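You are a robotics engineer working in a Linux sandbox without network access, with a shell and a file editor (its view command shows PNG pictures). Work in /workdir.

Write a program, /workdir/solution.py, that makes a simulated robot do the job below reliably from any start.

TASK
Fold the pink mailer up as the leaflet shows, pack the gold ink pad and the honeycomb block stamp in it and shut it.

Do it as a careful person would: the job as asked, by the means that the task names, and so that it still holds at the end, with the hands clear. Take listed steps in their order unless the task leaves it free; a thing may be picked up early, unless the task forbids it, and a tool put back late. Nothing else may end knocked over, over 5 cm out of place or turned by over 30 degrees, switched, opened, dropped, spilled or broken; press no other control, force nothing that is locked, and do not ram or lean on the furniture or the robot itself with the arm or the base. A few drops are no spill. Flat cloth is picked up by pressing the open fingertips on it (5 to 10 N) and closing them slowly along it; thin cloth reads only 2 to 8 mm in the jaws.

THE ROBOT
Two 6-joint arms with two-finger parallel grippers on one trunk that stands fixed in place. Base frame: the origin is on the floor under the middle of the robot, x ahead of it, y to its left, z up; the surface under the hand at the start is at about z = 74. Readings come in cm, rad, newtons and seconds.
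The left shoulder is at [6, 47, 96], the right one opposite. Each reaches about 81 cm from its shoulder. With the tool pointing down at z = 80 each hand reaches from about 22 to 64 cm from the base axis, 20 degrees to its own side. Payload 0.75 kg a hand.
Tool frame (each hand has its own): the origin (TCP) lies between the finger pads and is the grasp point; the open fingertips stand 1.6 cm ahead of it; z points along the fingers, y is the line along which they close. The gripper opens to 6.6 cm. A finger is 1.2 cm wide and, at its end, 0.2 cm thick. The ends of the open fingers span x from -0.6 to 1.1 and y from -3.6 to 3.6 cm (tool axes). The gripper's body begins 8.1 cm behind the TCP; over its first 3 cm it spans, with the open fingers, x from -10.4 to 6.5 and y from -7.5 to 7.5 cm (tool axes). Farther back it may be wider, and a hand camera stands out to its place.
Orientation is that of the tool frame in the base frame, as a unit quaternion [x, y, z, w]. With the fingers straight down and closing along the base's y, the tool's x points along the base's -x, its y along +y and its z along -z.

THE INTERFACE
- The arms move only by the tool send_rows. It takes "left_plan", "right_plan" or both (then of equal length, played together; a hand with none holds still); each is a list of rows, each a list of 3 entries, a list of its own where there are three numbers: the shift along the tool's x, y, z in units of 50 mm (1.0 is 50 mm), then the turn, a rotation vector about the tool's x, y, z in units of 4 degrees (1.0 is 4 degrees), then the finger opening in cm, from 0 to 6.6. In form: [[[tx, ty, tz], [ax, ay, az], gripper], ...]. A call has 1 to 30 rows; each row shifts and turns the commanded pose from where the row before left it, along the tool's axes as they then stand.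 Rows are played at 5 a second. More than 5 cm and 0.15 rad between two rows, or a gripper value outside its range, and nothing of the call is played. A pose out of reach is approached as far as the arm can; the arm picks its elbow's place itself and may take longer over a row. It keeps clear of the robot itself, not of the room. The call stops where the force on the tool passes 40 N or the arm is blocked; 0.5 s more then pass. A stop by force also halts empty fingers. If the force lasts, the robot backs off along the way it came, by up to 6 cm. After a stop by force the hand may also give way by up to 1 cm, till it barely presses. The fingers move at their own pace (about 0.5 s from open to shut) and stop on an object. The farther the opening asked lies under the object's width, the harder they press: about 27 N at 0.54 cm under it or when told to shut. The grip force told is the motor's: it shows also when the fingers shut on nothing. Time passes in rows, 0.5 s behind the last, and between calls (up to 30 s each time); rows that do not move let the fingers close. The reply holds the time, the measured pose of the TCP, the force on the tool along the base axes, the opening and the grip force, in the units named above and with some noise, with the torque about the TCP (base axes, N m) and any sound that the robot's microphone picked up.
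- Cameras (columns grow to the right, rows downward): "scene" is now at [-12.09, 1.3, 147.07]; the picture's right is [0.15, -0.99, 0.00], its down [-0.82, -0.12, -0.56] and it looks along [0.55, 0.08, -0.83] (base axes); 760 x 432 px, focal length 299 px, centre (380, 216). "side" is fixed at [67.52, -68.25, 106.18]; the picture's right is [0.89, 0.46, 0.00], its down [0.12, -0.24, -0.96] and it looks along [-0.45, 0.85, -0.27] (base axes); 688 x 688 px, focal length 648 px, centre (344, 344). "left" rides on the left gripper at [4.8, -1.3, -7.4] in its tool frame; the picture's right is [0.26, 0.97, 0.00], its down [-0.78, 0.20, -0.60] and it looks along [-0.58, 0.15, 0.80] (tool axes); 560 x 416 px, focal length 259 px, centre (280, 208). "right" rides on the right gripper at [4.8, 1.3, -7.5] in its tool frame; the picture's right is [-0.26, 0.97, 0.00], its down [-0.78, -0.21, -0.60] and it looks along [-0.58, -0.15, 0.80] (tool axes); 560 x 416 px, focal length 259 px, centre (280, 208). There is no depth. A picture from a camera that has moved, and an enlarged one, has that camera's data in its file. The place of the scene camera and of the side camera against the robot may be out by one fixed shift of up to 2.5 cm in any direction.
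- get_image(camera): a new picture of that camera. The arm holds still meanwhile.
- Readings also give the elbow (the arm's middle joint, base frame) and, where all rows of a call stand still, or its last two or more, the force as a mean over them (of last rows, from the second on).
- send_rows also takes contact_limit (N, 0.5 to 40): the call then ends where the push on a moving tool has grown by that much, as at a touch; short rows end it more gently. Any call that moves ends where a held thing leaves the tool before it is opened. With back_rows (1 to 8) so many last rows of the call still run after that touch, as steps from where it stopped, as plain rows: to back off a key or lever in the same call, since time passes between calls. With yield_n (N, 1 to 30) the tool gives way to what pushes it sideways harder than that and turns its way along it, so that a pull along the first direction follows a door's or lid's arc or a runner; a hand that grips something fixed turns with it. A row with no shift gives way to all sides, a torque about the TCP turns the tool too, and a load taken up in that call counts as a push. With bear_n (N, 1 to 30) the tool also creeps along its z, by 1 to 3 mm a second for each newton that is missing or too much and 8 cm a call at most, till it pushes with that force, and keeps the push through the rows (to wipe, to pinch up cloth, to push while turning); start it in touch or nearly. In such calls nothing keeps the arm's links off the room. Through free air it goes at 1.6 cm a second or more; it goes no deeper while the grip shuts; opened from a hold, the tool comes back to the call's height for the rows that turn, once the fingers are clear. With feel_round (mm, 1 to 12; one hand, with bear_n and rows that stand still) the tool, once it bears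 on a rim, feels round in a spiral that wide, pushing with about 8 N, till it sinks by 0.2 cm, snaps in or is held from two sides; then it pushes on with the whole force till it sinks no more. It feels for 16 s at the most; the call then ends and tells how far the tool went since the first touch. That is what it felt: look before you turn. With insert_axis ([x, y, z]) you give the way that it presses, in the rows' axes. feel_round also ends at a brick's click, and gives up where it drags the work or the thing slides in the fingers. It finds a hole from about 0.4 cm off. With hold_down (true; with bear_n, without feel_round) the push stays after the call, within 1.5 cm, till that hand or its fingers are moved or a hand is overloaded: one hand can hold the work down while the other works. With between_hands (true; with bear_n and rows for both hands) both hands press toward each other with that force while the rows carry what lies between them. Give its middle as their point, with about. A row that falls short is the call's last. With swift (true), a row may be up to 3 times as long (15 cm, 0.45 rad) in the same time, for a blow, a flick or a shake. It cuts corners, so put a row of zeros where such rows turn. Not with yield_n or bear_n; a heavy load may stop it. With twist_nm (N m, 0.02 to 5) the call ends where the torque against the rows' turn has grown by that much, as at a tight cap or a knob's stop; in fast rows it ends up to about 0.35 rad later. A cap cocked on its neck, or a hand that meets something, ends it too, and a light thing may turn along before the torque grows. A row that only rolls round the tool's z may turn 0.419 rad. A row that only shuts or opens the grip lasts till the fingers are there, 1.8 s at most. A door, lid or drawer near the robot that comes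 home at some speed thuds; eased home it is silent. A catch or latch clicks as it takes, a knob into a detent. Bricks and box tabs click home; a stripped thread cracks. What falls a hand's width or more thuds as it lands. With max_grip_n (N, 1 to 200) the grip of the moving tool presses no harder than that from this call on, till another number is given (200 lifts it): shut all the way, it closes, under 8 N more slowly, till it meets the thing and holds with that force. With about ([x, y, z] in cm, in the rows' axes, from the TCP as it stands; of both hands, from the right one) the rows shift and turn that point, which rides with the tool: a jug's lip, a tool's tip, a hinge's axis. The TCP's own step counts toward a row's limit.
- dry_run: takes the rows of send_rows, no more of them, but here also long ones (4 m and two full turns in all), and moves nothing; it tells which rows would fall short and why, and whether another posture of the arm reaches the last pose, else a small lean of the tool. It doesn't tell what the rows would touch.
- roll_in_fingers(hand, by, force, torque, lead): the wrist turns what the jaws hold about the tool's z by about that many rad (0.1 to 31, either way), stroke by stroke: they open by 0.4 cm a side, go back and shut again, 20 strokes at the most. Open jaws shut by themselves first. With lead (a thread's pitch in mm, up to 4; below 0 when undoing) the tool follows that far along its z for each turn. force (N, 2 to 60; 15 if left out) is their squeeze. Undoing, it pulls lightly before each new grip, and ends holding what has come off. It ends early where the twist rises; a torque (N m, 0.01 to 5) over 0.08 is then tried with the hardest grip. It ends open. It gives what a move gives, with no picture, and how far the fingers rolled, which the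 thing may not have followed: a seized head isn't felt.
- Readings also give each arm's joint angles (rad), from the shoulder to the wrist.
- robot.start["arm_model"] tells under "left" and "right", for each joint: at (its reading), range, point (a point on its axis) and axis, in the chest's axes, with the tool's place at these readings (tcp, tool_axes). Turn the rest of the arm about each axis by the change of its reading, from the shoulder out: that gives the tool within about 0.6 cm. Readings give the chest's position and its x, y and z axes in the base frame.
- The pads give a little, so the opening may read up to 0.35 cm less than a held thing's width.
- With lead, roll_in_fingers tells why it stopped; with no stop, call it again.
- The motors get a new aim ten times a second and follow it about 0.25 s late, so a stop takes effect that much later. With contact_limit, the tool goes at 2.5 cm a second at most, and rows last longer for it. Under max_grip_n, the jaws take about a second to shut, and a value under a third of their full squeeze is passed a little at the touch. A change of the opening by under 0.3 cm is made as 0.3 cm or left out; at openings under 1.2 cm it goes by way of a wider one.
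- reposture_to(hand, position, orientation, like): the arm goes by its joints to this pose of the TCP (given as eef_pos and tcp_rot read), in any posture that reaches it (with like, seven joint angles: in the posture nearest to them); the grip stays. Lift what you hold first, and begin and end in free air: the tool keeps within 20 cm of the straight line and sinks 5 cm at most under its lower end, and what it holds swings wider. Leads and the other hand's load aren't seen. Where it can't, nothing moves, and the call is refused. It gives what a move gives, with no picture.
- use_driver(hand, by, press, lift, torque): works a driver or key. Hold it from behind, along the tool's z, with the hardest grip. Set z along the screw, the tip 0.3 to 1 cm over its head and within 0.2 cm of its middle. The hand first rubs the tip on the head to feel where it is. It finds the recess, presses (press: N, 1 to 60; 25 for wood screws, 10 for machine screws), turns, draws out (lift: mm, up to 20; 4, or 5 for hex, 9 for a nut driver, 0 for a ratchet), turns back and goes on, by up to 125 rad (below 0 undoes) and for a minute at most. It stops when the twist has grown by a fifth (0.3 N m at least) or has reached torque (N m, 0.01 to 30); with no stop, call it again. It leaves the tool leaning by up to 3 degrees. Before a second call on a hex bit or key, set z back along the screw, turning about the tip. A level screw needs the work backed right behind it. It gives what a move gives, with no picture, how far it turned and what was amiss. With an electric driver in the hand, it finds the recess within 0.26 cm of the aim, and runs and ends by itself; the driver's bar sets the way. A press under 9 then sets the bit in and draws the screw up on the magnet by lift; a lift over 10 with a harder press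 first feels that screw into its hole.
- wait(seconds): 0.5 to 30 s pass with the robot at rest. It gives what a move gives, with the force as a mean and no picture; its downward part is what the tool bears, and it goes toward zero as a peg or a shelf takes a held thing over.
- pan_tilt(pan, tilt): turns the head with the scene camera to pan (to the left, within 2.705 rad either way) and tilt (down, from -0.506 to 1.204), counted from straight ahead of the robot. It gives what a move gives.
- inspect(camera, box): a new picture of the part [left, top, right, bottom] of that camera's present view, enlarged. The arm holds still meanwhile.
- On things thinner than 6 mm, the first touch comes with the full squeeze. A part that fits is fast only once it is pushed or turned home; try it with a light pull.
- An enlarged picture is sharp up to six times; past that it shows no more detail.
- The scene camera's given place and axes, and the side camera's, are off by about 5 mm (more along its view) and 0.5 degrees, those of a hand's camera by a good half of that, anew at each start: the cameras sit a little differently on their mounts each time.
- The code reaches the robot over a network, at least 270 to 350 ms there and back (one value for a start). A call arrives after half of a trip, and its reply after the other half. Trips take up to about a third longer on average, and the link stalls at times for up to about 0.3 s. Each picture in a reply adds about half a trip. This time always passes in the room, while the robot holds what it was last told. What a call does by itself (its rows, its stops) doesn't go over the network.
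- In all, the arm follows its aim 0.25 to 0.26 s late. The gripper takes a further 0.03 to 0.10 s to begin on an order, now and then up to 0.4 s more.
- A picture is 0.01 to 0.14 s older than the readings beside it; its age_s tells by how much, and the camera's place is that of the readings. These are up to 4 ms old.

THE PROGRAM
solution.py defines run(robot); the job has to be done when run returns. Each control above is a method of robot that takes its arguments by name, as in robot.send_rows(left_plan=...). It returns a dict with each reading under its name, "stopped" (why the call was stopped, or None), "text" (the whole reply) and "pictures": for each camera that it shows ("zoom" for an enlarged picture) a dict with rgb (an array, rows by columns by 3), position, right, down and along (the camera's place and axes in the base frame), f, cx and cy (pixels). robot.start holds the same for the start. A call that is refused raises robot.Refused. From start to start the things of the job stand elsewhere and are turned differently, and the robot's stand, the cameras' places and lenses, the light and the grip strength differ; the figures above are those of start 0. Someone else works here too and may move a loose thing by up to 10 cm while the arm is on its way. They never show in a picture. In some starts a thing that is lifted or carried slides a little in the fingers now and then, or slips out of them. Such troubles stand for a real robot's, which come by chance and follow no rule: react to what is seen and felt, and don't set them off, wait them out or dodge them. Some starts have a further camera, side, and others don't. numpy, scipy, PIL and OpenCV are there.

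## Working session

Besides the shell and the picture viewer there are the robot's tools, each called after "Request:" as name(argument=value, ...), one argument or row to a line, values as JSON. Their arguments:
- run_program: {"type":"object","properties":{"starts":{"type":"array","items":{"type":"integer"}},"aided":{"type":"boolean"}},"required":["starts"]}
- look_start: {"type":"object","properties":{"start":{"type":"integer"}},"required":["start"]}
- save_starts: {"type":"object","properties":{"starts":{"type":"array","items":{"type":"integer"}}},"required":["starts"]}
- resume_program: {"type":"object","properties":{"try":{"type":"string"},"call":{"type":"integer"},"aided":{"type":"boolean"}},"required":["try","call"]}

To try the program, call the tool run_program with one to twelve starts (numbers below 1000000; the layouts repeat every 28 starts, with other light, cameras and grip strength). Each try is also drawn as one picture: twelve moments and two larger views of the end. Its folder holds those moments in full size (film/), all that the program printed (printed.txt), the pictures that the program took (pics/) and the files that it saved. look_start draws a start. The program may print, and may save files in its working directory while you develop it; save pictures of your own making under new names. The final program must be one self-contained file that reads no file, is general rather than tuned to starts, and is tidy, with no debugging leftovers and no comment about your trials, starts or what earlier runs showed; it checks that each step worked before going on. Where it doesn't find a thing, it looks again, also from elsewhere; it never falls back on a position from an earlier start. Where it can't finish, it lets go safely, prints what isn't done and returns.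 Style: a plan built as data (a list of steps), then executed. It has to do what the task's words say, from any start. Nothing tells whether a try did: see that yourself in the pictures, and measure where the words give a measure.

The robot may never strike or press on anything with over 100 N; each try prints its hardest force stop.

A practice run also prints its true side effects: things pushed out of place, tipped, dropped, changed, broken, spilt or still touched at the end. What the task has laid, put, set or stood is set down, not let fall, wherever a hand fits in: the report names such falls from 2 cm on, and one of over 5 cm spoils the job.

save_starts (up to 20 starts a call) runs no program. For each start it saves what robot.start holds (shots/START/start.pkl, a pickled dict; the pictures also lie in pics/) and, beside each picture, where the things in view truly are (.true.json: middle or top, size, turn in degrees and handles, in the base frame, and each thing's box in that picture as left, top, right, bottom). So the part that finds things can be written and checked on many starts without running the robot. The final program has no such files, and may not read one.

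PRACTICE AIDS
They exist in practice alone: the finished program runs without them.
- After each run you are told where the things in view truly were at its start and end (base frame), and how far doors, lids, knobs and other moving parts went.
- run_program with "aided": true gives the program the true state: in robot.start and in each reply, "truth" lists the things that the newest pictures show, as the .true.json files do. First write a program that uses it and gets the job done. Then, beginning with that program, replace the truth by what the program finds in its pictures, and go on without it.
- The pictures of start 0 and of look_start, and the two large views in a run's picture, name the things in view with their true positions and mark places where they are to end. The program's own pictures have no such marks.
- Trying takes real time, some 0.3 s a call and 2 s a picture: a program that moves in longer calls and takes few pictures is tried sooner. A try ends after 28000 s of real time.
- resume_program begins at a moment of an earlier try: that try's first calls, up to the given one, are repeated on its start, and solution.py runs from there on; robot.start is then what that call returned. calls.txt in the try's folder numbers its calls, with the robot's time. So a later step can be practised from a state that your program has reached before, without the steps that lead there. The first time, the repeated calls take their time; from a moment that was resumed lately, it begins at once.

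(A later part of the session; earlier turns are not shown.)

```bash
cd /workdir/dev; cat p3_job.py
```

```text
# ---------------------------------------------------------------- the job

HEAD_TILT = 0.95
FLAT_PLACE = Frame(27.0, 0.0, -90.0)      # the flat blank lies clear of the leaflet here
HALF_WAY = Frame(39.0, 0.0, -90.0)
WORK_PLACE = Frame(41.0, 0.0, -90.0)      # with its lid up it stands clear of the robot's deck here
ROOM = Frame(0.0, 0.0, 0.0)
CLOSING_PLACE = Frame(35.5, -1.0, -90.0)  # the right hand reaches over the open lid here
SIDES = {-1: "left", 1: "right"}
WALLS = {-1: "front", 1: "back"}
EARS = {-1: "front ear", 1: "back ear"}
GRASP = 0.6                               # height of the fingertips over the foot of a thing that they hold
LIKENESS = 0.5                            # a thing's print has to match this well

# Places for the left hand to press the bottom down, out of the right hand's way:
# x and y, azimuth, tilt and roll of the tool, opening and force.
HOLD_AT_FRONT = (0, -3.8, 270, 5, 0, OPEN, 18)
HOLD_ASLANT = (1, -2.2, 125, 45, 180, OPEN, 13)
HOLD_AT_BACK = (1, 2.3, 90, 14, 180, OPEN, 18)
HOLD_BETWEEN_WALLS = (1.5, 0, 180, 12, 180, 4, 18)
HOLD_FOR_NUDGING = (-0.5, 0, 180, 18, 180, 3, 18)
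HOLD_FOR_ROLLING = (3.2, -2, 180, 18, 180, 2, 18)

# Looks at the blank for the calibration, as the right hand takes them:
# azimuth, tilt and roll of the tool, the point looked at (mailer's frame) and the TCP's height over it.
CALIBRATION_LOOKS = [(60, 10, 0, (3, 5), 22), (90, 35, 0, (2, 4), 11), (90, 30, -90, (6, 10), 13),
                     (30, 20, 0, (4, 10), 13), (90, 30, 90, (6, 2), 14), (125, 25, 0, (4, 6), 14),
                     (90, 10, 150, (12, 5), 15), (80, 10, -130, (12, 5), 15)]
NEARBY = sorted(((x, y) for x in (0, 3, 6) for y in range(-6, 16, 3)), key=np.linalg.norm)   # for looks out of reach


def square(centre, half):
    return ROOM.world([(centre[0] + x, centre[1] + y, 0) for x in (-half, half) for y in (-half, half)])


def clearance(blank, place):
    """How far a place lies outside the flat blank (cm)."""
    return -cv2.pointPolygonTest(np.float32(OUTLINE), tuple(blank.local((*place[:2], TABLE))[:2]), True)


class Job:
    def __init__(self, robot):
        self.robot = robot
        self.rig = Rig(robot)
        self.overview = None              # the scene camera, not enlarged
        self.scene_error = np.zeros(6)
        self.frame = None                 # where the mailer is
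        self.folds = dict.fromkeys(FLAPS, 0.0)
        self.calibrated = False
        self.lying = {}                   # where each thing was last seen
        self.clicked = set()              # the sides whose tabs were heard to click home
        self.spread = False               # whether the left ears have been folded a second time
        self.packed = set()
        self.shut = False

    # ------------------------------------------------ moving

    def at(self, side, x, y, z, azimuth, tilt, roll=0.0, opening=0.0, finger=0, push=(0, 0, 0), nod=0.0):
        """A goal in the mailer's frame, given for its right side and mirrored for the left."""
        axes = pointing(azimuth if side > 0 else 180 - azimuth, tilt, side * roll) @ about("y", nod)
        return goal(self.frame, (side * x, y, z), axes, opening, side * finger, np.multiply(push, (side, 1, 1)))

    def rise(self, arms, height):
        paths = {}
        for arm in arms:
            aim = arm.aim()
            paths[arm] = [aim._replace(position=aim.position + UP * max(0, TABLE + height - aim.position[2]),
                                       push=np.zeros(3))]
        self.rig.move(paths, 12, slack=np.inf)

    def park(self, arms=None, height=14):
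        arms = arms or self.rig.arms
        self.rise(arms, height)
        self.rig.swing({arm: goal(ROOM, (30, -arm.side * 38, 22), pointing(arm.side * 60, 10), arm.opening)
                        for arm in arms})

    def go(self, side, goals, speed=5):
        self.rig.move({self.rig.arm(side): goals}, speed)

    def shifted(self, aim, shift):
        return aim._replace(position=aim.position + self.frame.axes @ np.asarray(shift, float))

    def let_go(self, side, opening):
        aim = self.rig.arm(side).aim()._replace(push=np.zeros(3))
        self.go(side, [aim, aim._replace(opening=opening), aim._replace(opening=opening)])

    def back_off(self):
        """Draw the hands out backward from wherever they are, the one that presses down last."""
        for arm in sorted(self.rig.arms, key=lambda arm: -arm.push[2]):
            if arm.fingertip()[2] < TABLE + 20:
                aim = Goal(*arm.pose(), min(arm.width + 1, OPEN), np.zeros(3))
                self.rig.move({arm: [aim, aim, aim._replace(position=aim.position - 9 * aim.axes[:, 2])]}, 5, slack=np.inf)

    # ------------------------------------------------ looking

    def scene(self, corners):
        """An enlarged scene picture that holds these points: its colours and the camera as told."""
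        pixels = self.corrected(self.overview).project(corners)
        size = 2 * self.overview.centre
        middle = (pixels.min(0) + pixels.max(0)) / 2
        half = min((np.ptp(pixels, axis=0) / size).max(), 1) * size / 2
        middle = np.clip(middle, half, size - half)
        box = [int(v) for v in np.r_[middle - half, middle + half]]
        picture = self.robot.inspect(camera="scene", box=box)["pictures"]["zoom"]
        return Colours(picture["rgb"]), Camera.of(picture)

    def corrected(self, told):
        return told.moved(self.scene_error, told.position)

    def hand_picture(self, arm):
        """A picture of a hand's camera once the arm is at rest: its colours, the camera as told and as it is."""
        self.rig.pause()
        picture = self.robot.get_image(camera=arm.name)["pictures"][arm.name]
        told = Camera.of(picture)
        return Colours(picture["rgb"]), told, hand_camera(arm, arm.angles, told, arm.offset, arm.mount)

    def look(self, expected=None, settled=False):
        """Find the mailer's place and folds anew. `expected` gives the flaps that were worked on."""
        expected = expected or {}
        folds = {**self.folds, **expected}
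        for side in self.clicked:
            if ("outer", side) in expected:
                folds.update(locked_side(side))
        loose = [] if settled else springy_flaps(folds)
        for _ in range(3):
            corners = self.frame.world(np.vstack([*panels(self.folds).values(), *panels(folds).values()]))
            colours, told = self.scene(np.vstack([corners + shift for shift in square((0, 0), 3) - TABLE * UP]))
            frame, found, quality = Shape(colours, self.corrected(told)).fit(self.frame, folds, list(expected), loose)
            shift, self.frame = apart(frame, self.frame), frame
            if shift < 3:
                break
        if quality < 0.03:
            raise Failed("the mailer is not clearly seen")
        self.folds = found
        return shift

    def find_blank(self):
        """Find the flat blank with the scene camera: its rough place and the view of it."""
        colours, told = self.scene(ROOM.world([(15, -45, 0), (15, 45, 0), (70, 0, 0)]))
        frame = search_blank(colours, told)
        if frame is None:
            raise Failed("the flat mailer is not to be seen")
        colours, told = self.scene(frame.world(lifted(OUTLINE * 1.15, 0)))
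        sighting = match_blank(colours, told, frame, frame.world((0, 0, 0)), np.array([1, 1, 1.5, 0.01, 0.01, 0.04]))
        if sighting is None:
            raise Failed("the mailer's outline is not clear")
        return frame, View(None, None, told, sighting)

    def view_blank_by_hand(self, arm):
        views = []
        for azimuth, tilt, roll, point, height in CALIBRATION_LOOKS:
            axes = pointing(arm.side * azimuth, tilt, arm.side * roll)
            sight = axes @ [-0.35, 0, 0.93]
            position = self.frame.world((arm.side * point[0], point[1], 0)) + sight * height / sight[2]
            position[0] = np.clip(position[0], 27, 46)
            aims = (Goal(position + (x, -arm.side * y, 0), axes, OPEN, np.zeros(3)) for x, y in NEARBY)
            aim = next((aim for aim in aims if arm.posture(aim) is not None), None)
            if aim is None:
                continue
            self.rig.swing({arm: aim})
            colours, told, camera = self.hand_picture(arm)
            sighting = match_blank(colours, camera, self.frame, arm.pose()[0], np.array([1.5, 1.5, 0.7, 0.05, 0.05, 0.05]))
            if sighting is not None:
                views.append(View(arm, arm.angles, told, sighting))
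        self.park([arm])
        if len(views) < 5:
            raise Failed(f"the {arm.name} hand's camera does not show the mailer")
        return views

    def spot_item(self, item, centre, reach, floor=0.0):
        """Where the camera of a thing's hand shows it near a point, or None."""
        colours, _, camera = self.hand_picture(self.rig.arm(item.side))
        place, likeness = match_item(item, colours.rgb, camera, centre, reach, floor)
        return place if likeness > LIKENESS else None

    def find_item(self, item):
        """Find a thing on the table: with the scene camera, else with its hand's camera from above."""
        for centre in ((42, -item.side * 34), (40, 0)):
            colours, told = self.scene(square(centre, 24))
            place, likeness = match_item(item, colours.rgb, self.corrected(told), centre, 22)
            if likeness > LIKENESS:
                self.lying[item] = place
                return place
        for x, y in ((32, 32), (44, 32), (40, 48), (28, 48)):
            self.rig.swing({self.rig.arm(item.side): self.item_hand(Frame(x, -item.side * y, -90 + 60 * item.side), 0, 20, OPEN)})
            place = self.spot_item(item, (x, -item.side * y), 16)
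            if place is not None:
                self.lying[item] = place
                return place
        raise Failed(f"the {item.name} is not to be seen")

    # ------------------------------------------------ getting ready

    def calibrate_hands(self):
        """Look at the flat blank with all cameras, to learn how the arms' readings and the cameras are off."""
        self.park()
        self.robot.pan_tilt(pan=0.0, tilt=HEAD_TILT)
        self.overview = Camera.of(self.robot.get_image(camera="scene")["pictures"]["scene"])
        rough, view = self.find_blank()
        views = [view]
        self.scene_error, self.frame, _ = calibrate(self.rig.arms, views, rough)
        for arm in self.rig.arms:
            views += self.view_blank_by_hand(arm)
            self.scene_error, self.frame, rest = calibrate(self.rig.arms, views, rough)
        self.calibrated = self.look() < 0.7 and rest < 0.6

    def in_the_way(self, item):
        if item not in self.lying:
            return True
        place = self.lying[item]
        return abs(place.y) < 34 or min(clearance(blank, place) for blank in between(self.frame, FLAT_PLACE)) < 5

    def set_aside(self, item):
        self.find_item(item)
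        if self.in_the_way(item):
            places = [Frame(x, -item.side * y, -90 - 15 * item.side) for y in (37, 40, 43, 46) for x in (36, 40)]
            target = max(places, key=lambda place: min(6.5, *(clearance(blank, place)
                                                              for blank in between(self.frame, FLAT_PLACE))))
            self.move_item(item, target, self.put_on_table)

    def square_blank(self):
        """Press both hands on the flat blank and slide it square in front of the robot."""
        def hands(z, push=0):
            return {arm: goal(self.frame, (arm.side * 12, 9, z), self.frame.axes.T @ pointing(arm.side * 70, 30),
                              push=(0, 0, -push)) for arm in self.rig.arms}

        self.approach(lambda: hands(10))
        self.rig.move({arm: [hands(2)[arm], hands(0.6)[arm], hands(0.6, 7)[arm]] for arm in self.rig.arms})
        self.drag(self.rig.arms, [self.frame._replace(x=min(self.frame.x, FLAT_PLACE.x + 2)), FLAT_PLACE], False)

    # ------------------------------------------------ holding and sliding

    def approach(self, aims):
        """Bring hands over the mailer, and follow it if it has been moved meanwhile."""
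        for _ in range(3):
            self.rig.swing(aims())
            if self.look(settled=True) < 1:
                return
        raise Failed("the mailer does not stay in its place")

    def hold(self, side, x, y, azimuth, tilt, roll, opening, force):
        """Press the mailer's bottom onto the table with both fingertips."""
        def spot(z, push=0):
            return self.at(side, x, y, z, azimuth, tilt, roll, opening, push=(0, 0, -push))

        self.approach(lambda: {self.rig.arm(side): spot(12)})
        self.go(side, [spot(2), spot(CARD + 0.6 * np.sin(np.radians(tilt)), force)], 8)
        self.look(settled=True)

    def hold_side_wall(self, side):
        """Pinch a locked side wall and press it down."""
        def hand(z, opening, push=0):
            return self.at(side, 8.9, -0.7, z, 180, 0, -90, opening, push=(0, 0, -push), nod=11)

        self.approach(lambda: {self.rig.arm(side): hand(12, 3.5)})
        self.go(side, [hand(2.3, 3.5)] + [hand(2.3, 0)] * 3 + [hand(2.3, 0, 10)], 6)
        self.look(settled=True)

    def hold_front_wall(self, side):
        def hand(z, opening, push=0):
            return self.at(side, 0.6, -HALF_WIDTH + 0.1, z, 180, 15, 180, opening, push=(0, 0, -push))

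        self.approach(lambda: {self.rig.arm(side): hand(12, 3)})
        self.go(side, [hand(2.9, 3)] + [hand(2.9, 0)] * 3 + [hand(2.9, 0, 12)], 6)
        self.look(settled=True)

    def drag(self, arms, places, turning=True):
        """Take the mailer through places with the hands that press on it."""
        start, steps = self.frame, [self.frame]
        for place in places:
            steps += between(steps[-1], place)[1:]
        paths = {}
        for arm in arms:
            aim = arm.aim()
            tip = start.local(np.r_[arm.fingertip()[:2], (aim.position + TIP * aim.axes[:, 2])[2]])
            path = [goal(step, tip, (start if turning else step).axes.T @ aim.axes, aim.opening) for step in steps]
            ways = [b.position - a.position for a, b in zip(path, path[1:])]
            paths[arm] = [step._replace(push=3 * way / max(np.linalg.norm(way), 1) - 6 * UP)
                          for step, way in zip(path + path[-1:], [0 * UP] + ways + ways[-1:])]
        self.rig.follow(paths, 5)
        self.rig.move({arm: [arm.aim()._replace(position=np.r_[arm.pose()[0][:2], arm.aim().position[2]], push=-6 * UP)]
                       for arm in arms})
        self.frame = places[-1]

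    def slide(self, place, hold):
        self.hold(-1, *hold)
        self.drag([self.rig.left], [place])

    def slide_box(self, place):
        self.hold_front_wall(-1)
        self.drag([self.rig.left], [place])
        self.let_go(-1, 2)

    # ------------------------------------------------ front and back wall

    def pry(self, side, y, edge, crease):
        """Catch a flat flap's edge with one fingertip and carry it up, so that it stays a little raised."""
< truncated lines 300-433 >
...                 for angle in np.linspace(10, 105, 10)], 6)
        self.go(side, [tip(10, 85, 25), tip(11, 65, 25), tip(13, 50, 25), tip(18, 48, 25)], 8)
        if side < 0:
            self.leave_side_wall(1)

    def roll_fingers(self, side, outer, bend, tilt, lift=0.0, squeeze=0.0):
        """A hand with one fingertip on the inner wall and one outside the outer wall."""
        x, z = self.inner_wall_point(outer, bend, 4.9, -0.25)
        span = HALF_LENGTH + 0.3 + z / np.tan(np.radians(outer)) - x
        return self.at(side, x, -0.7, z + lift, 180, tilt, -90,
                       np.clip(span / np.cos(np.radians(tilt)) - squeeze, 0, OPEN), -1, nod=11)

    def curl_side(self, side, stages):
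        """Set a fingertip on a raised side's inner wall and take it through stages: outer fold, bend and the hand's tilt."""
        outer, bend = self.folds["outer", side], self.folds["top", side] + self.folds["inner", side]
        first = self.roll_fingers(side, outer - 10, max(bend - 15, 10), 8, 0, -0.8)
        self.rig.swing({self.rig.arm(side): self.shifted(first, (4.5 * side, 0, 5))})
        self.go(side, [self.shifted(first, (3 * side, 0, 0)), first], 6)
        self.go(side, [self.roll_fingers(side, stage, max(bend + (stage - outer) / 3, least), tilt, 0, -0.8)
                       for stage, least, tilt in stages], 4)

    def uncurl_side(self, side, stages):
        self.go(side, [self.roll_fingers(side, outer, bend, 8, lift, -1) for outer, bend, lift in (*stages, (35, 45, 5))], 5)

    def ear_fingers(self, back, front, lift=0.0, force=0.0, y=0.0):
        """The left hand with the flanks of its fingers on the top edges of the left ears."""
        places = hinged({"back": back, "front": front, **{(ear, 1): self.folds[ear, -1] for ear in EARS.values()}})
        tips = np.array([places[ear, 1][0] @ [EAR_X + 4.5, end * (HALF_WIDTH + 4.85), CARD / 2] + places[ear, 1][1]
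                         for end, ear in EARS.items()])
        return self.at(-1, tips[:, 0].min() - 2.5, tips[:, 1].mean() + y, tips[:, 2].max() + 0.58 + lift,
                       180, 74, 0, min(OPEN, np.ptp(tips[:, 1])), push=(0, 0, -force))

    def draw_walls_upright(self):
        """Draw the left ears together, which stands the long walls up and brings the right ears low enough to roll over."""
        y = 0.0
        for _ in range(3):
            back, front = self.folds["back"], self.folds["front"]
            self.approach(lambda: {self.rig.left: self.shifted(self.ear_fingers(back, front, 8), (-3, 0, 0))})
            self.rig.follow({self.rig.left: [self.ear_fingers(back, front, lift, 0, y) for lift in (6, 2, 1)]}, 6)
            path = [self.ear_fingers(angle, angle, 0, 8) for angle in np.linspace(max(back, front), 94, 4)]
            self.go(-1, [self.ear_fingers(back, front, 0, 4, y), *path, path[-1]._replace(opening=0.8)], 2)
            self.look({"back": 88, "front": 88})
            if min(self.folds["back"], self.folds["front"]) >= 83:
                return
            y += np.clip(0.04 * (self.folds["front"] - self.folds["back"]), -0.4, 0.4)
            self.release_walls()
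            self.look({"back": back, "front": front})
        raise Failed("the long walls do not stand upright")

    def release_walls(self):
        self.go(-1, [self.ear_fingers(88, 88, 3)], 3)
        self.rise([self.rig.left], 14)

    def roll_side(self, side):
        """Roll a bent side over its ears until the tabs click into the bottom."""
        if side > 0:
            self.draw_walls_upright()
        else:
            self.hold_side_wall(1)
        self.curl_side(side, ((55, 55, 10), (72, 65, 15), (84, 80, 18), (86, 95, 15), (86, 112, 10)))
        if self.press_tabs_home(side):
            self.clicked.add(side)
            self.leave_side_wall(side)
        else:
            self.uncurl_side(side, ((86, 150, 0), (86, 120, 0), (70, 95, 0), (50, 75, 0), (35, 55, 1)))
        if side > 0:
            self.release_walls()
        else:
            self.leave_side_wall(1)

    def press_tabs_home(self, side):
        """Pinch a side that is rolled half over. Tells whether its tabs clicked.

        Leaning the hand one way lifts the tabs over the bottom; leaning it back pushes them into their slots."""
        def pinch(tilt, push=0, sink=0.0, **options):
            x, _, z = self.frame.local(arm.fingertip())
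            aim = self.at(side, np.clip(side * x, 8.3, 9.3), -0.6, max(z - sink, 0.8), 180, tilt, -90, push=(0, 0, -push), nod=11)
            self.rig.move({arm: [aim] * 3}, 2, **options)

        arm, self.rig.heard = self.rig.arm(side), ""
        self.go(side, [self.roll_fingers(side, *stage) for stage in (
            (86, 132, 2), (87, 145, -3, 0.3), (88, 157, -4, 0.5, 0.2), (90, 166, 0, 1.2, 0.5))], 3)
        for lean in (3, 6, 9, 12, 15):
            pinch(lean, 0, 0.2)
            if lean > 5 and arm.width < 1.06:
                break
        # If leaning back is not enough, a lighter grip slides down the wall and drags the tabs along.
        for tilt, push, sink, grip in ([(tilt, 8, 0.3, 200) for tilt in range(lean - 6, -12, -5)]
                                       + [(-4, 24, 0.6, grip) for grip in (12, 14, 16)]):
            pinch(tilt, push, sink, max_grip_n=grip)
            if "click" in self.rig.heard:
                break
        pinch(0, 8, max_grip_n=200)
        return "click" in self.rig.heard

    # ------------------------------------------------ packing

    def item_hand(self, place, y, z, opening):
        """A hand astride a thing that lies at a place."""
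        return goal(place, (0, y, z), pointing(90, 17, 180), opening)

    def grasp_way(self, item, place, target):
        """The place, turned by half turns so that the hand can carry the thing from there to the target."""
        ways = sorted((place._replace(yaw=place.yaw + turn) for turn in (-360, -180, 0, 180, 360)),
                      key=lambda way: abs(way.yaw - target.yaw))
        for way in ways:
            if self.rig.arm(item.side).reaches([self.item_hand(way, 0, z, 0) for z in (10, GRASP)]
                                               + [self.item_hand(step, 0, 4, 0) for step in between(way, target)]):
                return way
        raise Failed(f"the {item.name} is out of reach")

    def holds(self, item):
        arm = self.rig.arm(item.side)
        return arm.opening < 1 and abs(arm.width - item.width) < 0.6

    def pick(self, item, target):
        """Grasp a thing, looking at it again on the way down. Gives the place where it lay."""
        arm, place = self.rig.arm(item.side), self.grasp_way(item, self.lying[item], target)
        self.rig.swing({arm: self.item_hand(place, 0, 10, OPEN)})
        for height in (10, 4):
            self.rig.follow({arm: [self.item_hand(place, 0.2, height, OPEN)] * 2}, 6)
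            seen = self.spot_item(item, place, 6)
            if seen is not None:
                seen = seen._replace(yaw=(seen.yaw - place.yaw + 90) % 180 - 90 + place.yaw)
            if seen is None or apart(seen, place) > 4:
                raise Failed(f"the {item.name} is not where it was")
            place = seen
        self.rig.follow({arm: [self.item_hand(place, 0.2, z, OPEN) for z in (3, 2.4, GRASP)]}, 4)
        self.rig.move({arm: [arm.aim()._replace(opening=0)]}, 8, max_grip_n=25)
        self.rig.pause()
        if not self.holds(item):
            raise Failed(f"the {item.name} is not in the hand")
        return place

    def carry(self, item, goals, speed):
        self.rig.move({self.rig.arm(item.side): goals}, speed, carrying=True)
        if not self.holds(item):
            raise Failed(f"the {item.name} has slipped out of the hand")

    def release(self, item, place, floor):
        """Set a thing down on a floor of that height."""
        arm, gap = self.rig.arm(item.side), item.width + 0.6
        self.carry(item, [self.item_hand(place, 0.2, floor + GRASP - 0.1, 0)], 4)
        self.rig.move({arm: [self.item_hand(place, 0.2, floor + GRASP - 0.1, gap)] * 3}, 20, max_grip_n=200)
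        self.go(item.side, [self.item_hand(place, -0.1, 3, gap), self.item_hand(place, -1.1, 9, gap)], 5)

    def move_item(self, item, target, put):
        """Carry a thing low over the table to a target and put it away from there."""
        place = self.pick(item, target)
        try:
            self.carry(item, [self.item_hand(step, 0.2, 4, 0) for step in between(place, target)], 10)
            put(item, target)
        except Failed:
            if self.holds(item):
                self.rise([self.rig.arm(item.side)], 11)
                self.carry(item, [self.item_hand(target, 0.2, 9.5, 0)], 8)
                self.release(item, target, 0)
            raise

    def put_on_table(self, item, place):
        self.release(item, place, 0)
        self.lying[item] = self.spot_item(item, place, 4) or self.lying[item]

    def beside_box(self, item, x, y):
        return Frame(*self.frame.world((item.side * x, y, 0))[:2], self.frame.yaw)

    def put_in_box(self, item, _):
        if self.look(settled=True) > 3:
            raise Failed("the mailer has been moved")
        slot = self.beside_box(item, item.slot, 0.1)
        self.carry(item, [self.item_hand(self.beside_box(item, 19, -3), 0, 9.5, 0), self.item_hand(slot, -1.4, 9.5, 0)], 8)
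        self.carry(item, [self.item_hand(slot, -0.3, 8, 0)], 4)
        self.release(item, slot, CARD)
        seen = self.spot_item(item, slot, 3, CARD)
        self.go(item.side, [self.item_hand(self.beside_box(item, 26, -3), 0, 13, item.width + 0.6)], 12)
        if seen is not None:
            self.packed.add(item)

    def pack(self, item):
        self.find_item(item)
        self.move_item(item, self.beside_box(item, 26, -3), self.put_in_box)

    # ------------------------------------------------ lid

    def tuck_fingers(self, angle, opening, x=5.2, force=0.0):
        """The right hand with the tuck flap between its fingers, from the side."""
        axes, shift = hinged({"back": 89, "tuck": angle})["tuck"]
        return goal(self.frame, axes @ [x, TUCK_Y + 3, CARD / 2] + shift, about("x", angle) @ pointing(180, 84, 180),
                    opening, push=(0, force, 0))

    def fold_tuck(self):
        self.hold_front_wall(-1)
        self.rig.swing({self.rig.right: self.tuck_fingers(0, 4, 14)})
        self.go(1, [self.tuck_fingers(0, 4)] + [self.tuck_fingers(0, 0)] * 3, 6)
        for angles in ((15, 30, 45), (60, 75), (90, 100), (112,)):
            self.go(1, [self.tuck_fingers(angle, 0, force=1 + angle / 50) for angle in angles], 4)
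        self.go(1, [self.tuck_fingers(angle, 0) for angle in (95, 80, 62)] + [self.tuck_fingers(62, 2.5)] * 2
                + [self.tuck_fingers(62, 2.5, 15)], 6)
        self.let_go(-1, 2)

    def lid_fingers(self, lid, tuck, spare=0.0, w=3.2, tilt=17):
        """The right hand astride the lid's front crease: one fingertip on the tuck flap and one on the lid."""
        places = hinged({"back": 90, "lid": lid, "tuck": tuck})
        tip = places["tuck"][0] @ [0, TUCK_Y + w, 0] + places["tuck"][1]
        axes, shift = places["lid"]
        span = (shift - tip) @ axes[:, 2] / (np.r_[0, polar(1, tilt)] @ axes[:, 2])
        return self.at(1, *tip, 90, tilt, -90, min(span + spare, OPEN), 1)

    def backstop(self, y, z, force=0.0, x=2):
        """The left hand with the flank of its shut fingers behind the back wall."""
        return goal(self.frame, (-x, HALF_WIDTH + 0.45 + y, z), pointing(0, 65, 0) @ about("x", 19), push=(0, -force, 0))

    def wing_finger(self, side, angle, force=0.0, give=0.0):
        """A hand with its nearer fingertip on the outside of a wing and the other behind the lid."""
        x, y = polar(3.7, angle)
        y += give * np.interp(angle, (0, 20, 60, 90, 125), (0, 1.3, 1.2, 0.5, 0))
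        opening = np.interp(angle, (90, 110, 135, 150, 180), (OPEN, 5.2, 3.6, 2.5, 0))
        push = polar(force, -90 - angle)
        return self.at(side, WING_X + x, HALF_WIDTH - 0.2 - y, 12, np.interp(angle, (20, 90), (192, 180)), 72, 0,
                       opening, 1, (*push, 0))

    def fold_wing(self, side):
        self.hold_front_wall(-side)
        start = self.wing_finger(side, -25)
        self.rig.swing({self.rig.arm(side): self.shifted(start, (5 * side, -1, 0))})
        self.go(side, [start], 6)
        for angles in ((0, 10, 20), (32, 45), (58, 70), (80, 90), (100, 110), (122, 135), (150, 165)):
            self.go(side, [self.wing_finger(side, angle, min(1 + angle / 30, 5) * (angle < 130), 1) for angle in angles], 4)
        self.go(side, [self.wing_finger(side, 180)] * 4, 4)
        self.go(side, [self.wing_finger(side, angle) for angle in (160, 140, 120, 100, 80)], 5)
        self.go(side, [self.at(side, 18, 2.5, 14, 180, 72, 0, OPEN, 1)], 8)
        self.let_go(-side, 2)

    def shut_lid(self):
        """Bend the tuck flap in and take the lid down with it, while the left hand backs the box."""
        self.approach(lambda: {self.rig.left: self.backstop(2, 9, x=16)})
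        self.rig.follow({self.rig.left: [self.backstop(1.5, 4), self.backstop(0.6, 3.5), self.backstop(0.2, 3.5)]}, 7)
        rest = self.folds["lid"] if self.folds["lid"] > 15 else 0
        start = self.lid_fingers(rest, 55, 4, tilt=20)
        self.rig.swing({self.rig.right: self.shifted(start, (16, 0, 3))})
        self.go(1, [self.shifted(start, (0, 0, 2.5))], 10)
        path = [self.lid_fingers(max(lid, rest), tuck, spare) for lid, tuck, spare in (
            (5, 70, 3), (15, 86, 2), (26, 96, 1), (36, 102, 0.3), (45, 106, 0), (53, 109, 0), (59, 111, 0), (65, 111, 0),
            (71, 109, 0))]
        self.rig.follow({self.rig.right: [self.shifted(start, (0, 0, 1)), start, *path]}, 3)
        self.press_lid(*self.frame.local(self.rig.right.fingertip(-1))[1:])

    def press_lid(self, y, z):
        """Press the lid down with the farther fingertip, from this place over it."""
        def hand(y, z, force=0):
            return self.at(1, 0, y, z, 90, 17, -90, OPEN, -1, (0, 0, -force))

        self.go(1, [hand(y, z - 0.3, 2), hand(y - 0.4, 6.4, 10), hand(y - 0.4, 6.4, 12)], 3)
        self.go(1, [hand(y - 0.4, 9), hand(y - 0.4, 14)], 4)

    def check_lid(self):
        """Look at the box from its side, where it shows if the lid stands ajar; if so, press it once more."""
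        self.approach(lambda: {self.rig.right: self.at(1, 16, -1, 11, 180, 58, 0, OPEN)})
        colours, _, camera = self.hand_picture(self.rig.right)
        shape, folds = Shape(colours, camera, 27), {**self.folds, "lid": 90, "tuck": 90}
        frame = shape.place(self.frame, folds, (3, 1.5))
        self.shut = shape.best(frame, folds, [{"lid": angle} for angle in range(90, 59, -2)], 1.5)["lid"] >= 86
        if not self.shut:
            self.rig.swing({self.rig.right: self.at(1, 0, 0, 14, 90, 17, -90, OPEN, -1)})
            self.press_lid(0, 12)
```

```bash
cd /workdir/dev; sed -n 292,440p p3_job.py
```

```text
        self.hold_front_wall(-1)
        self.drag([self.rig.left], [place])
        self.let_go(-1, 2)

    # ------------------------------------------------ front and back wall

    def pry(self, side, y, edge, crease):
        """Catch a flat flap's edge with one fingertip and carry it up, so that it stays a little raised."""
        def tip(x, z, tilt=8):
            return self.at(side, x, y, z, 180, tilt, 90, 5, -1)

        self.rig.swing({self.rig.arm(side): tip(edge + 2, 8)})
        self.go(side, [tip(edge + 1.4, 2), tip(edge + 0.9, -0.25)], 6)
        self.go(side, [tip(edge - 1, -0.25)], 2)
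        self.go(side, [tip(edge - 1, 0.9)], 1)
        arc = [np.add(polar((edge - crease - 1) * (1 - 0.08 * part), 50 * part), (crease, 0.4))
               for part in (0.4, 0.6, 0.8, 1)]
        self.go(side, [tip(x, z, 8 + 2 * z) for x, z in arc], 3)
        self.go(side, [tip(edge + 2, arc[-1][1], 20)], 8)

    def wall_finger(self, end, x, angle, force=0.0, opening=4.5, yaw=0.0):
        """The right hand with a finger behind the front (-1) or back (+1) wall, and one before it."""
        y, z = polar(4.4, angle)
        roll = 90 - end * np.interp(angle, (20, 90, 145), (0, 90, 105 + 5 * end))
        push = polar(force, angle + 90)
        return self.at(1, x, end * (HALF_WIDTH + y), z + np.interp(angle, (0, 15, 90), (0.15, 0.4, 0.2)),
                       180 + end * yaw, np.interp(angle, (0, 20), (45, 52)), roll, opening, -1,
                       (0, end * push[0], push[1]))

    def lift_wall(self, end, hold):
        """Pry an ear up, slip a finger under it and lift its wall, which then stays half way up."""
        ear = EARS[end], 1
        self.hold(-1, *hold)
        for _ in range(3):
            if self.folds[ear] < 13:
                self.pry(1, end * 8.6, EAR_END, EAR_X)
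                self.rise([self.rig.right], 9)
                self.look({ear: 18}, settled=True)
        if self.folds[ear] < 6:
            raise Failed("the ear stays flat")
        self.rig.swing({self.rig.right: self.wall_finger(end, 17, 40)})
        self.go(1, [self.shifted(self.wall_finger(end, x, 0), 0.3 * UP) for x in (16.5, 11.5)], 7)
        for lift in (0, 0.2, 0.4):
            self.go(1, [self.shifted(self.wall_finger(end, x, 0), (lift + z) * UP)
                        for x, z in ((11.5, 0.3), (10.2, 0), (8.2, 0))], 3)
            if self.frame.local(self.rig.right.fingertip(-1))[0] < EAR_X + 0.5:
                break
        self.go(1, [self.wall_finger(end, 8.2, angle, 2.5 + 0.055 * angle) for angle in np.linspace(10, 96 + 6 * end, 9)], 4)
        self.go(1, [self.wall_finger(end, 8.8, angle) for angle in (80, 60, 40, 25)] + [self.wall_finger(end, 17, 25)], 7)

    def crease_wall(self, end, hold):
        """Fold a half raised wall far over. Its ear is pressed flat on the way, or it would dig in."""
        self.hold(-1, *hold)
        first = max(self.folds[WALLS[end]] - 12, 20)
        self.rig.swing({self.rig.right: self.wall_finger(end, 17, max(first, 40))})
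        self.go(1, [self.wall_finger(end, 16.5, first), self.wall_finger(end, 7.2, first)], 6)
        self.go(1, [self.wall_finger(end, 7.2, *stage) for stage in (
            (max(first, 50), 2), (65, 3), (80, 4), (86, 4, 0.7), (86, 4, 0.7, 26), (100, 6, 1, 18))], 4)
        self.go(1, [self.wall_finger(end, 7.4, *stage) for stage in (
            (110, 8, 1.8, 8), (120, 9, 3.3), (130, 10, 4.5), (140, 10, 5), (148 + 4 * end, 11, 5.3))], 4)
        self.go(1, [self.wall_finger(end, 7.8, angle) for angle in (135, 110, 85, 60)] + [self.wall_finger(end, 17, 60)], 7)

    def nudge_walls(self):
        """Push the long walls upright and let them come back slowly: then they rest as steep as they can."""
        self.hold(-1, *HOLD_FOR_NUDGING)
        self.rig.swing({self.rig.right: self.at(1, 7, -10, 12, 180, 30)})
        self.go(1, [self.at(1, 7, y, z, 180, 30, push=(0, force, 0)) for y, z, force in (
            (-10, 4.5, 0), (-6, 4.8, 2), (-10, 4.5, 0), (-10, 12, 0))] + [self.at(1, 18, -10, 13, 180, 40)], 6)
        self.rig.swing({self.rig.right: self.at(1, 19, 11, 13, 180, 52)})
        self.go(1, [self.at(1, x, y, z, azimuth, 52, push=(0, -force, 0)) for x, y, z, azimuth, force in (
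            (16, 11.5, 2.5, 180, 0), (8.2, 11, 2.2, 180, 0), (7.6, 6.2, 4, 198, 4), (8.2, 11, 2.5, 180, 0),
            (16, 11.5, 4, 180, 0), (20, 11, 14, 180, 0))], 6)

    # ------------------------------------------------ ears

    def ear_finger(self, side, end, wall, angle, force=0.0):
        """A hand with its shut fingers on the outside of an ear."""
        axes, shift = hinged({WALLS[end]: wall, (EARS[end], 1): angle})[EARS[end], 1]
        azimuth = np.interp(angle, (50, 130), (180, 150)) if end > 0 else 180
        return self.at(side, *(axes @ [EAR_X + 4.2, end * (HALF_WIDTH + 3), -0.3] + shift), azimuth,
                       np.interp(angle, (50, 130), (45, 33)), push=force * axes[:, 2])

    def fold_ear(self, side, end):
        self.hold(-side, *HOLD_BETWEEN_WALLS)
        wall = self.folds[WALLS[end]]
        start = self.ear_finger(side, end, wall, -50)
        self.rig.swing({self.rig.arm(side): self.shifted(start, (4 * side, 0, 5))})
        self.go(side, [self.shifted(start, (4 * side, 0, 1)), start], 7)
        self.go(side, [self.ear_finger(side, end, np.interp(angle, (0, 40), (wall, wall + 8)), angle, 1 + angle / 70)
                       for angle in np.linspace(-25, 150, 12)], 5)
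        self.go(side, [self.ear_finger(side, end, wall, angle) for angle in (120, 90, 60, 40)], 7)

    def spread_ears(self):
        """Push the open left hand through between the left ears, so that they stay out of their side wall's way."""
        def hand(x, z, force=0):
            return self.at(-1, x, 0, z, 180, 62, 0, OPEN, push=(-force, 0, 0))

        self.hold_side_wall(1)
        self.rig.swing({self.rig.left: hand(17, 13)})
        self.go(-1, [hand(15, 9), hand(14, 3)], 7)
        self.go(-1, [hand(11, 3, 2), hand(7, 3, 6), hand(3.8, 3, 6)], 4)
        self.go(-1, [hand(8, 3), hand(14, 4), hand(16, 12)], 7)
        self.leave_side_wall(1)
        self.spread = True

    # ------------------------------------------------ side walls

    def hold_for_side(self, side):
        if side > 0:
            self.hold(-1, *HOLD_FOR_ROLLING)
        else:
            self.hold_side_wall(1)

    def leave_side_wall(self, side):
        self.let_go(side, 3)
        self.go(side, [self.at(side, 8.9, -0.7, z, 180, 0, -90, 3, nod=11) for z in (3, 13)], 6)

    def inner_wall_point(self, outer, bend, along, lift=0.0):
        """X and z of a point of the inner wall, with the outer wall and the two creases above it folded so far."""
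        axes, shift = hinged(bent_side(1, outer, bend))["inner", 1]
        return (axes @ [INNER_X + along, 0, CARD / 2 + lift] + shift)[::2]

    def side_edge_height(self, side):
        return panels(self.folds)["inner", side][1, 2]

    def raise_side(self, side):
        """Pry a side flap up, reach under it and carry it over, so that it stays half raised."""
        def tip(radius, angle, tilt):
            x, z = polar(radius, angle)
            return self.at(side, HALF_LENGTH + x, 0, z + 0.2, 180, tilt, 90, 5, -1)

        self.hold_for_side(side)
        for _ in range(3):
            if self.side_edge_height(side) < 1.4:
                self.pry(side, 0, SIDE_END, HALF_LENGTH)
                self.look(bent_side(side, 8, 12), settled=True)
        if self.side_edge_height(side) < 1:
            raise Failed("the side flap stays flat")
        self.rig.swing({self.rig.arm(side): tip(17, 25, 40)})
        self.go(side, [tip(14.6, 4, 40), tip(13, 1.5, 42), tip(10.4, 3, 42)], 5)
        self.go(side, [tip(np.interp(angle, (0, 40, 105), (10.4, 9.9, 9.5)), angle, np.interp(angle, (40, 105), (42, 25)))
                       for angle in np.linspace(10, 105, 10)], 6)
        self.go(side, [tip(10, 85, 25), tip(11, 65, 25), tip(13, 50, 25), tip(18, 48, 25)], 8)
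        if side < 0:
            self.leave_side_wall(1)

    def roll_fingers(self, side, outer, bend, tilt, lift=0.0, squeeze=0.0):
        """A hand with one fingertip on the inner wall and one outside the outer wall."""
        x, z = self.inner_wall_point(outer, bend, 4.9, -0.25)
```

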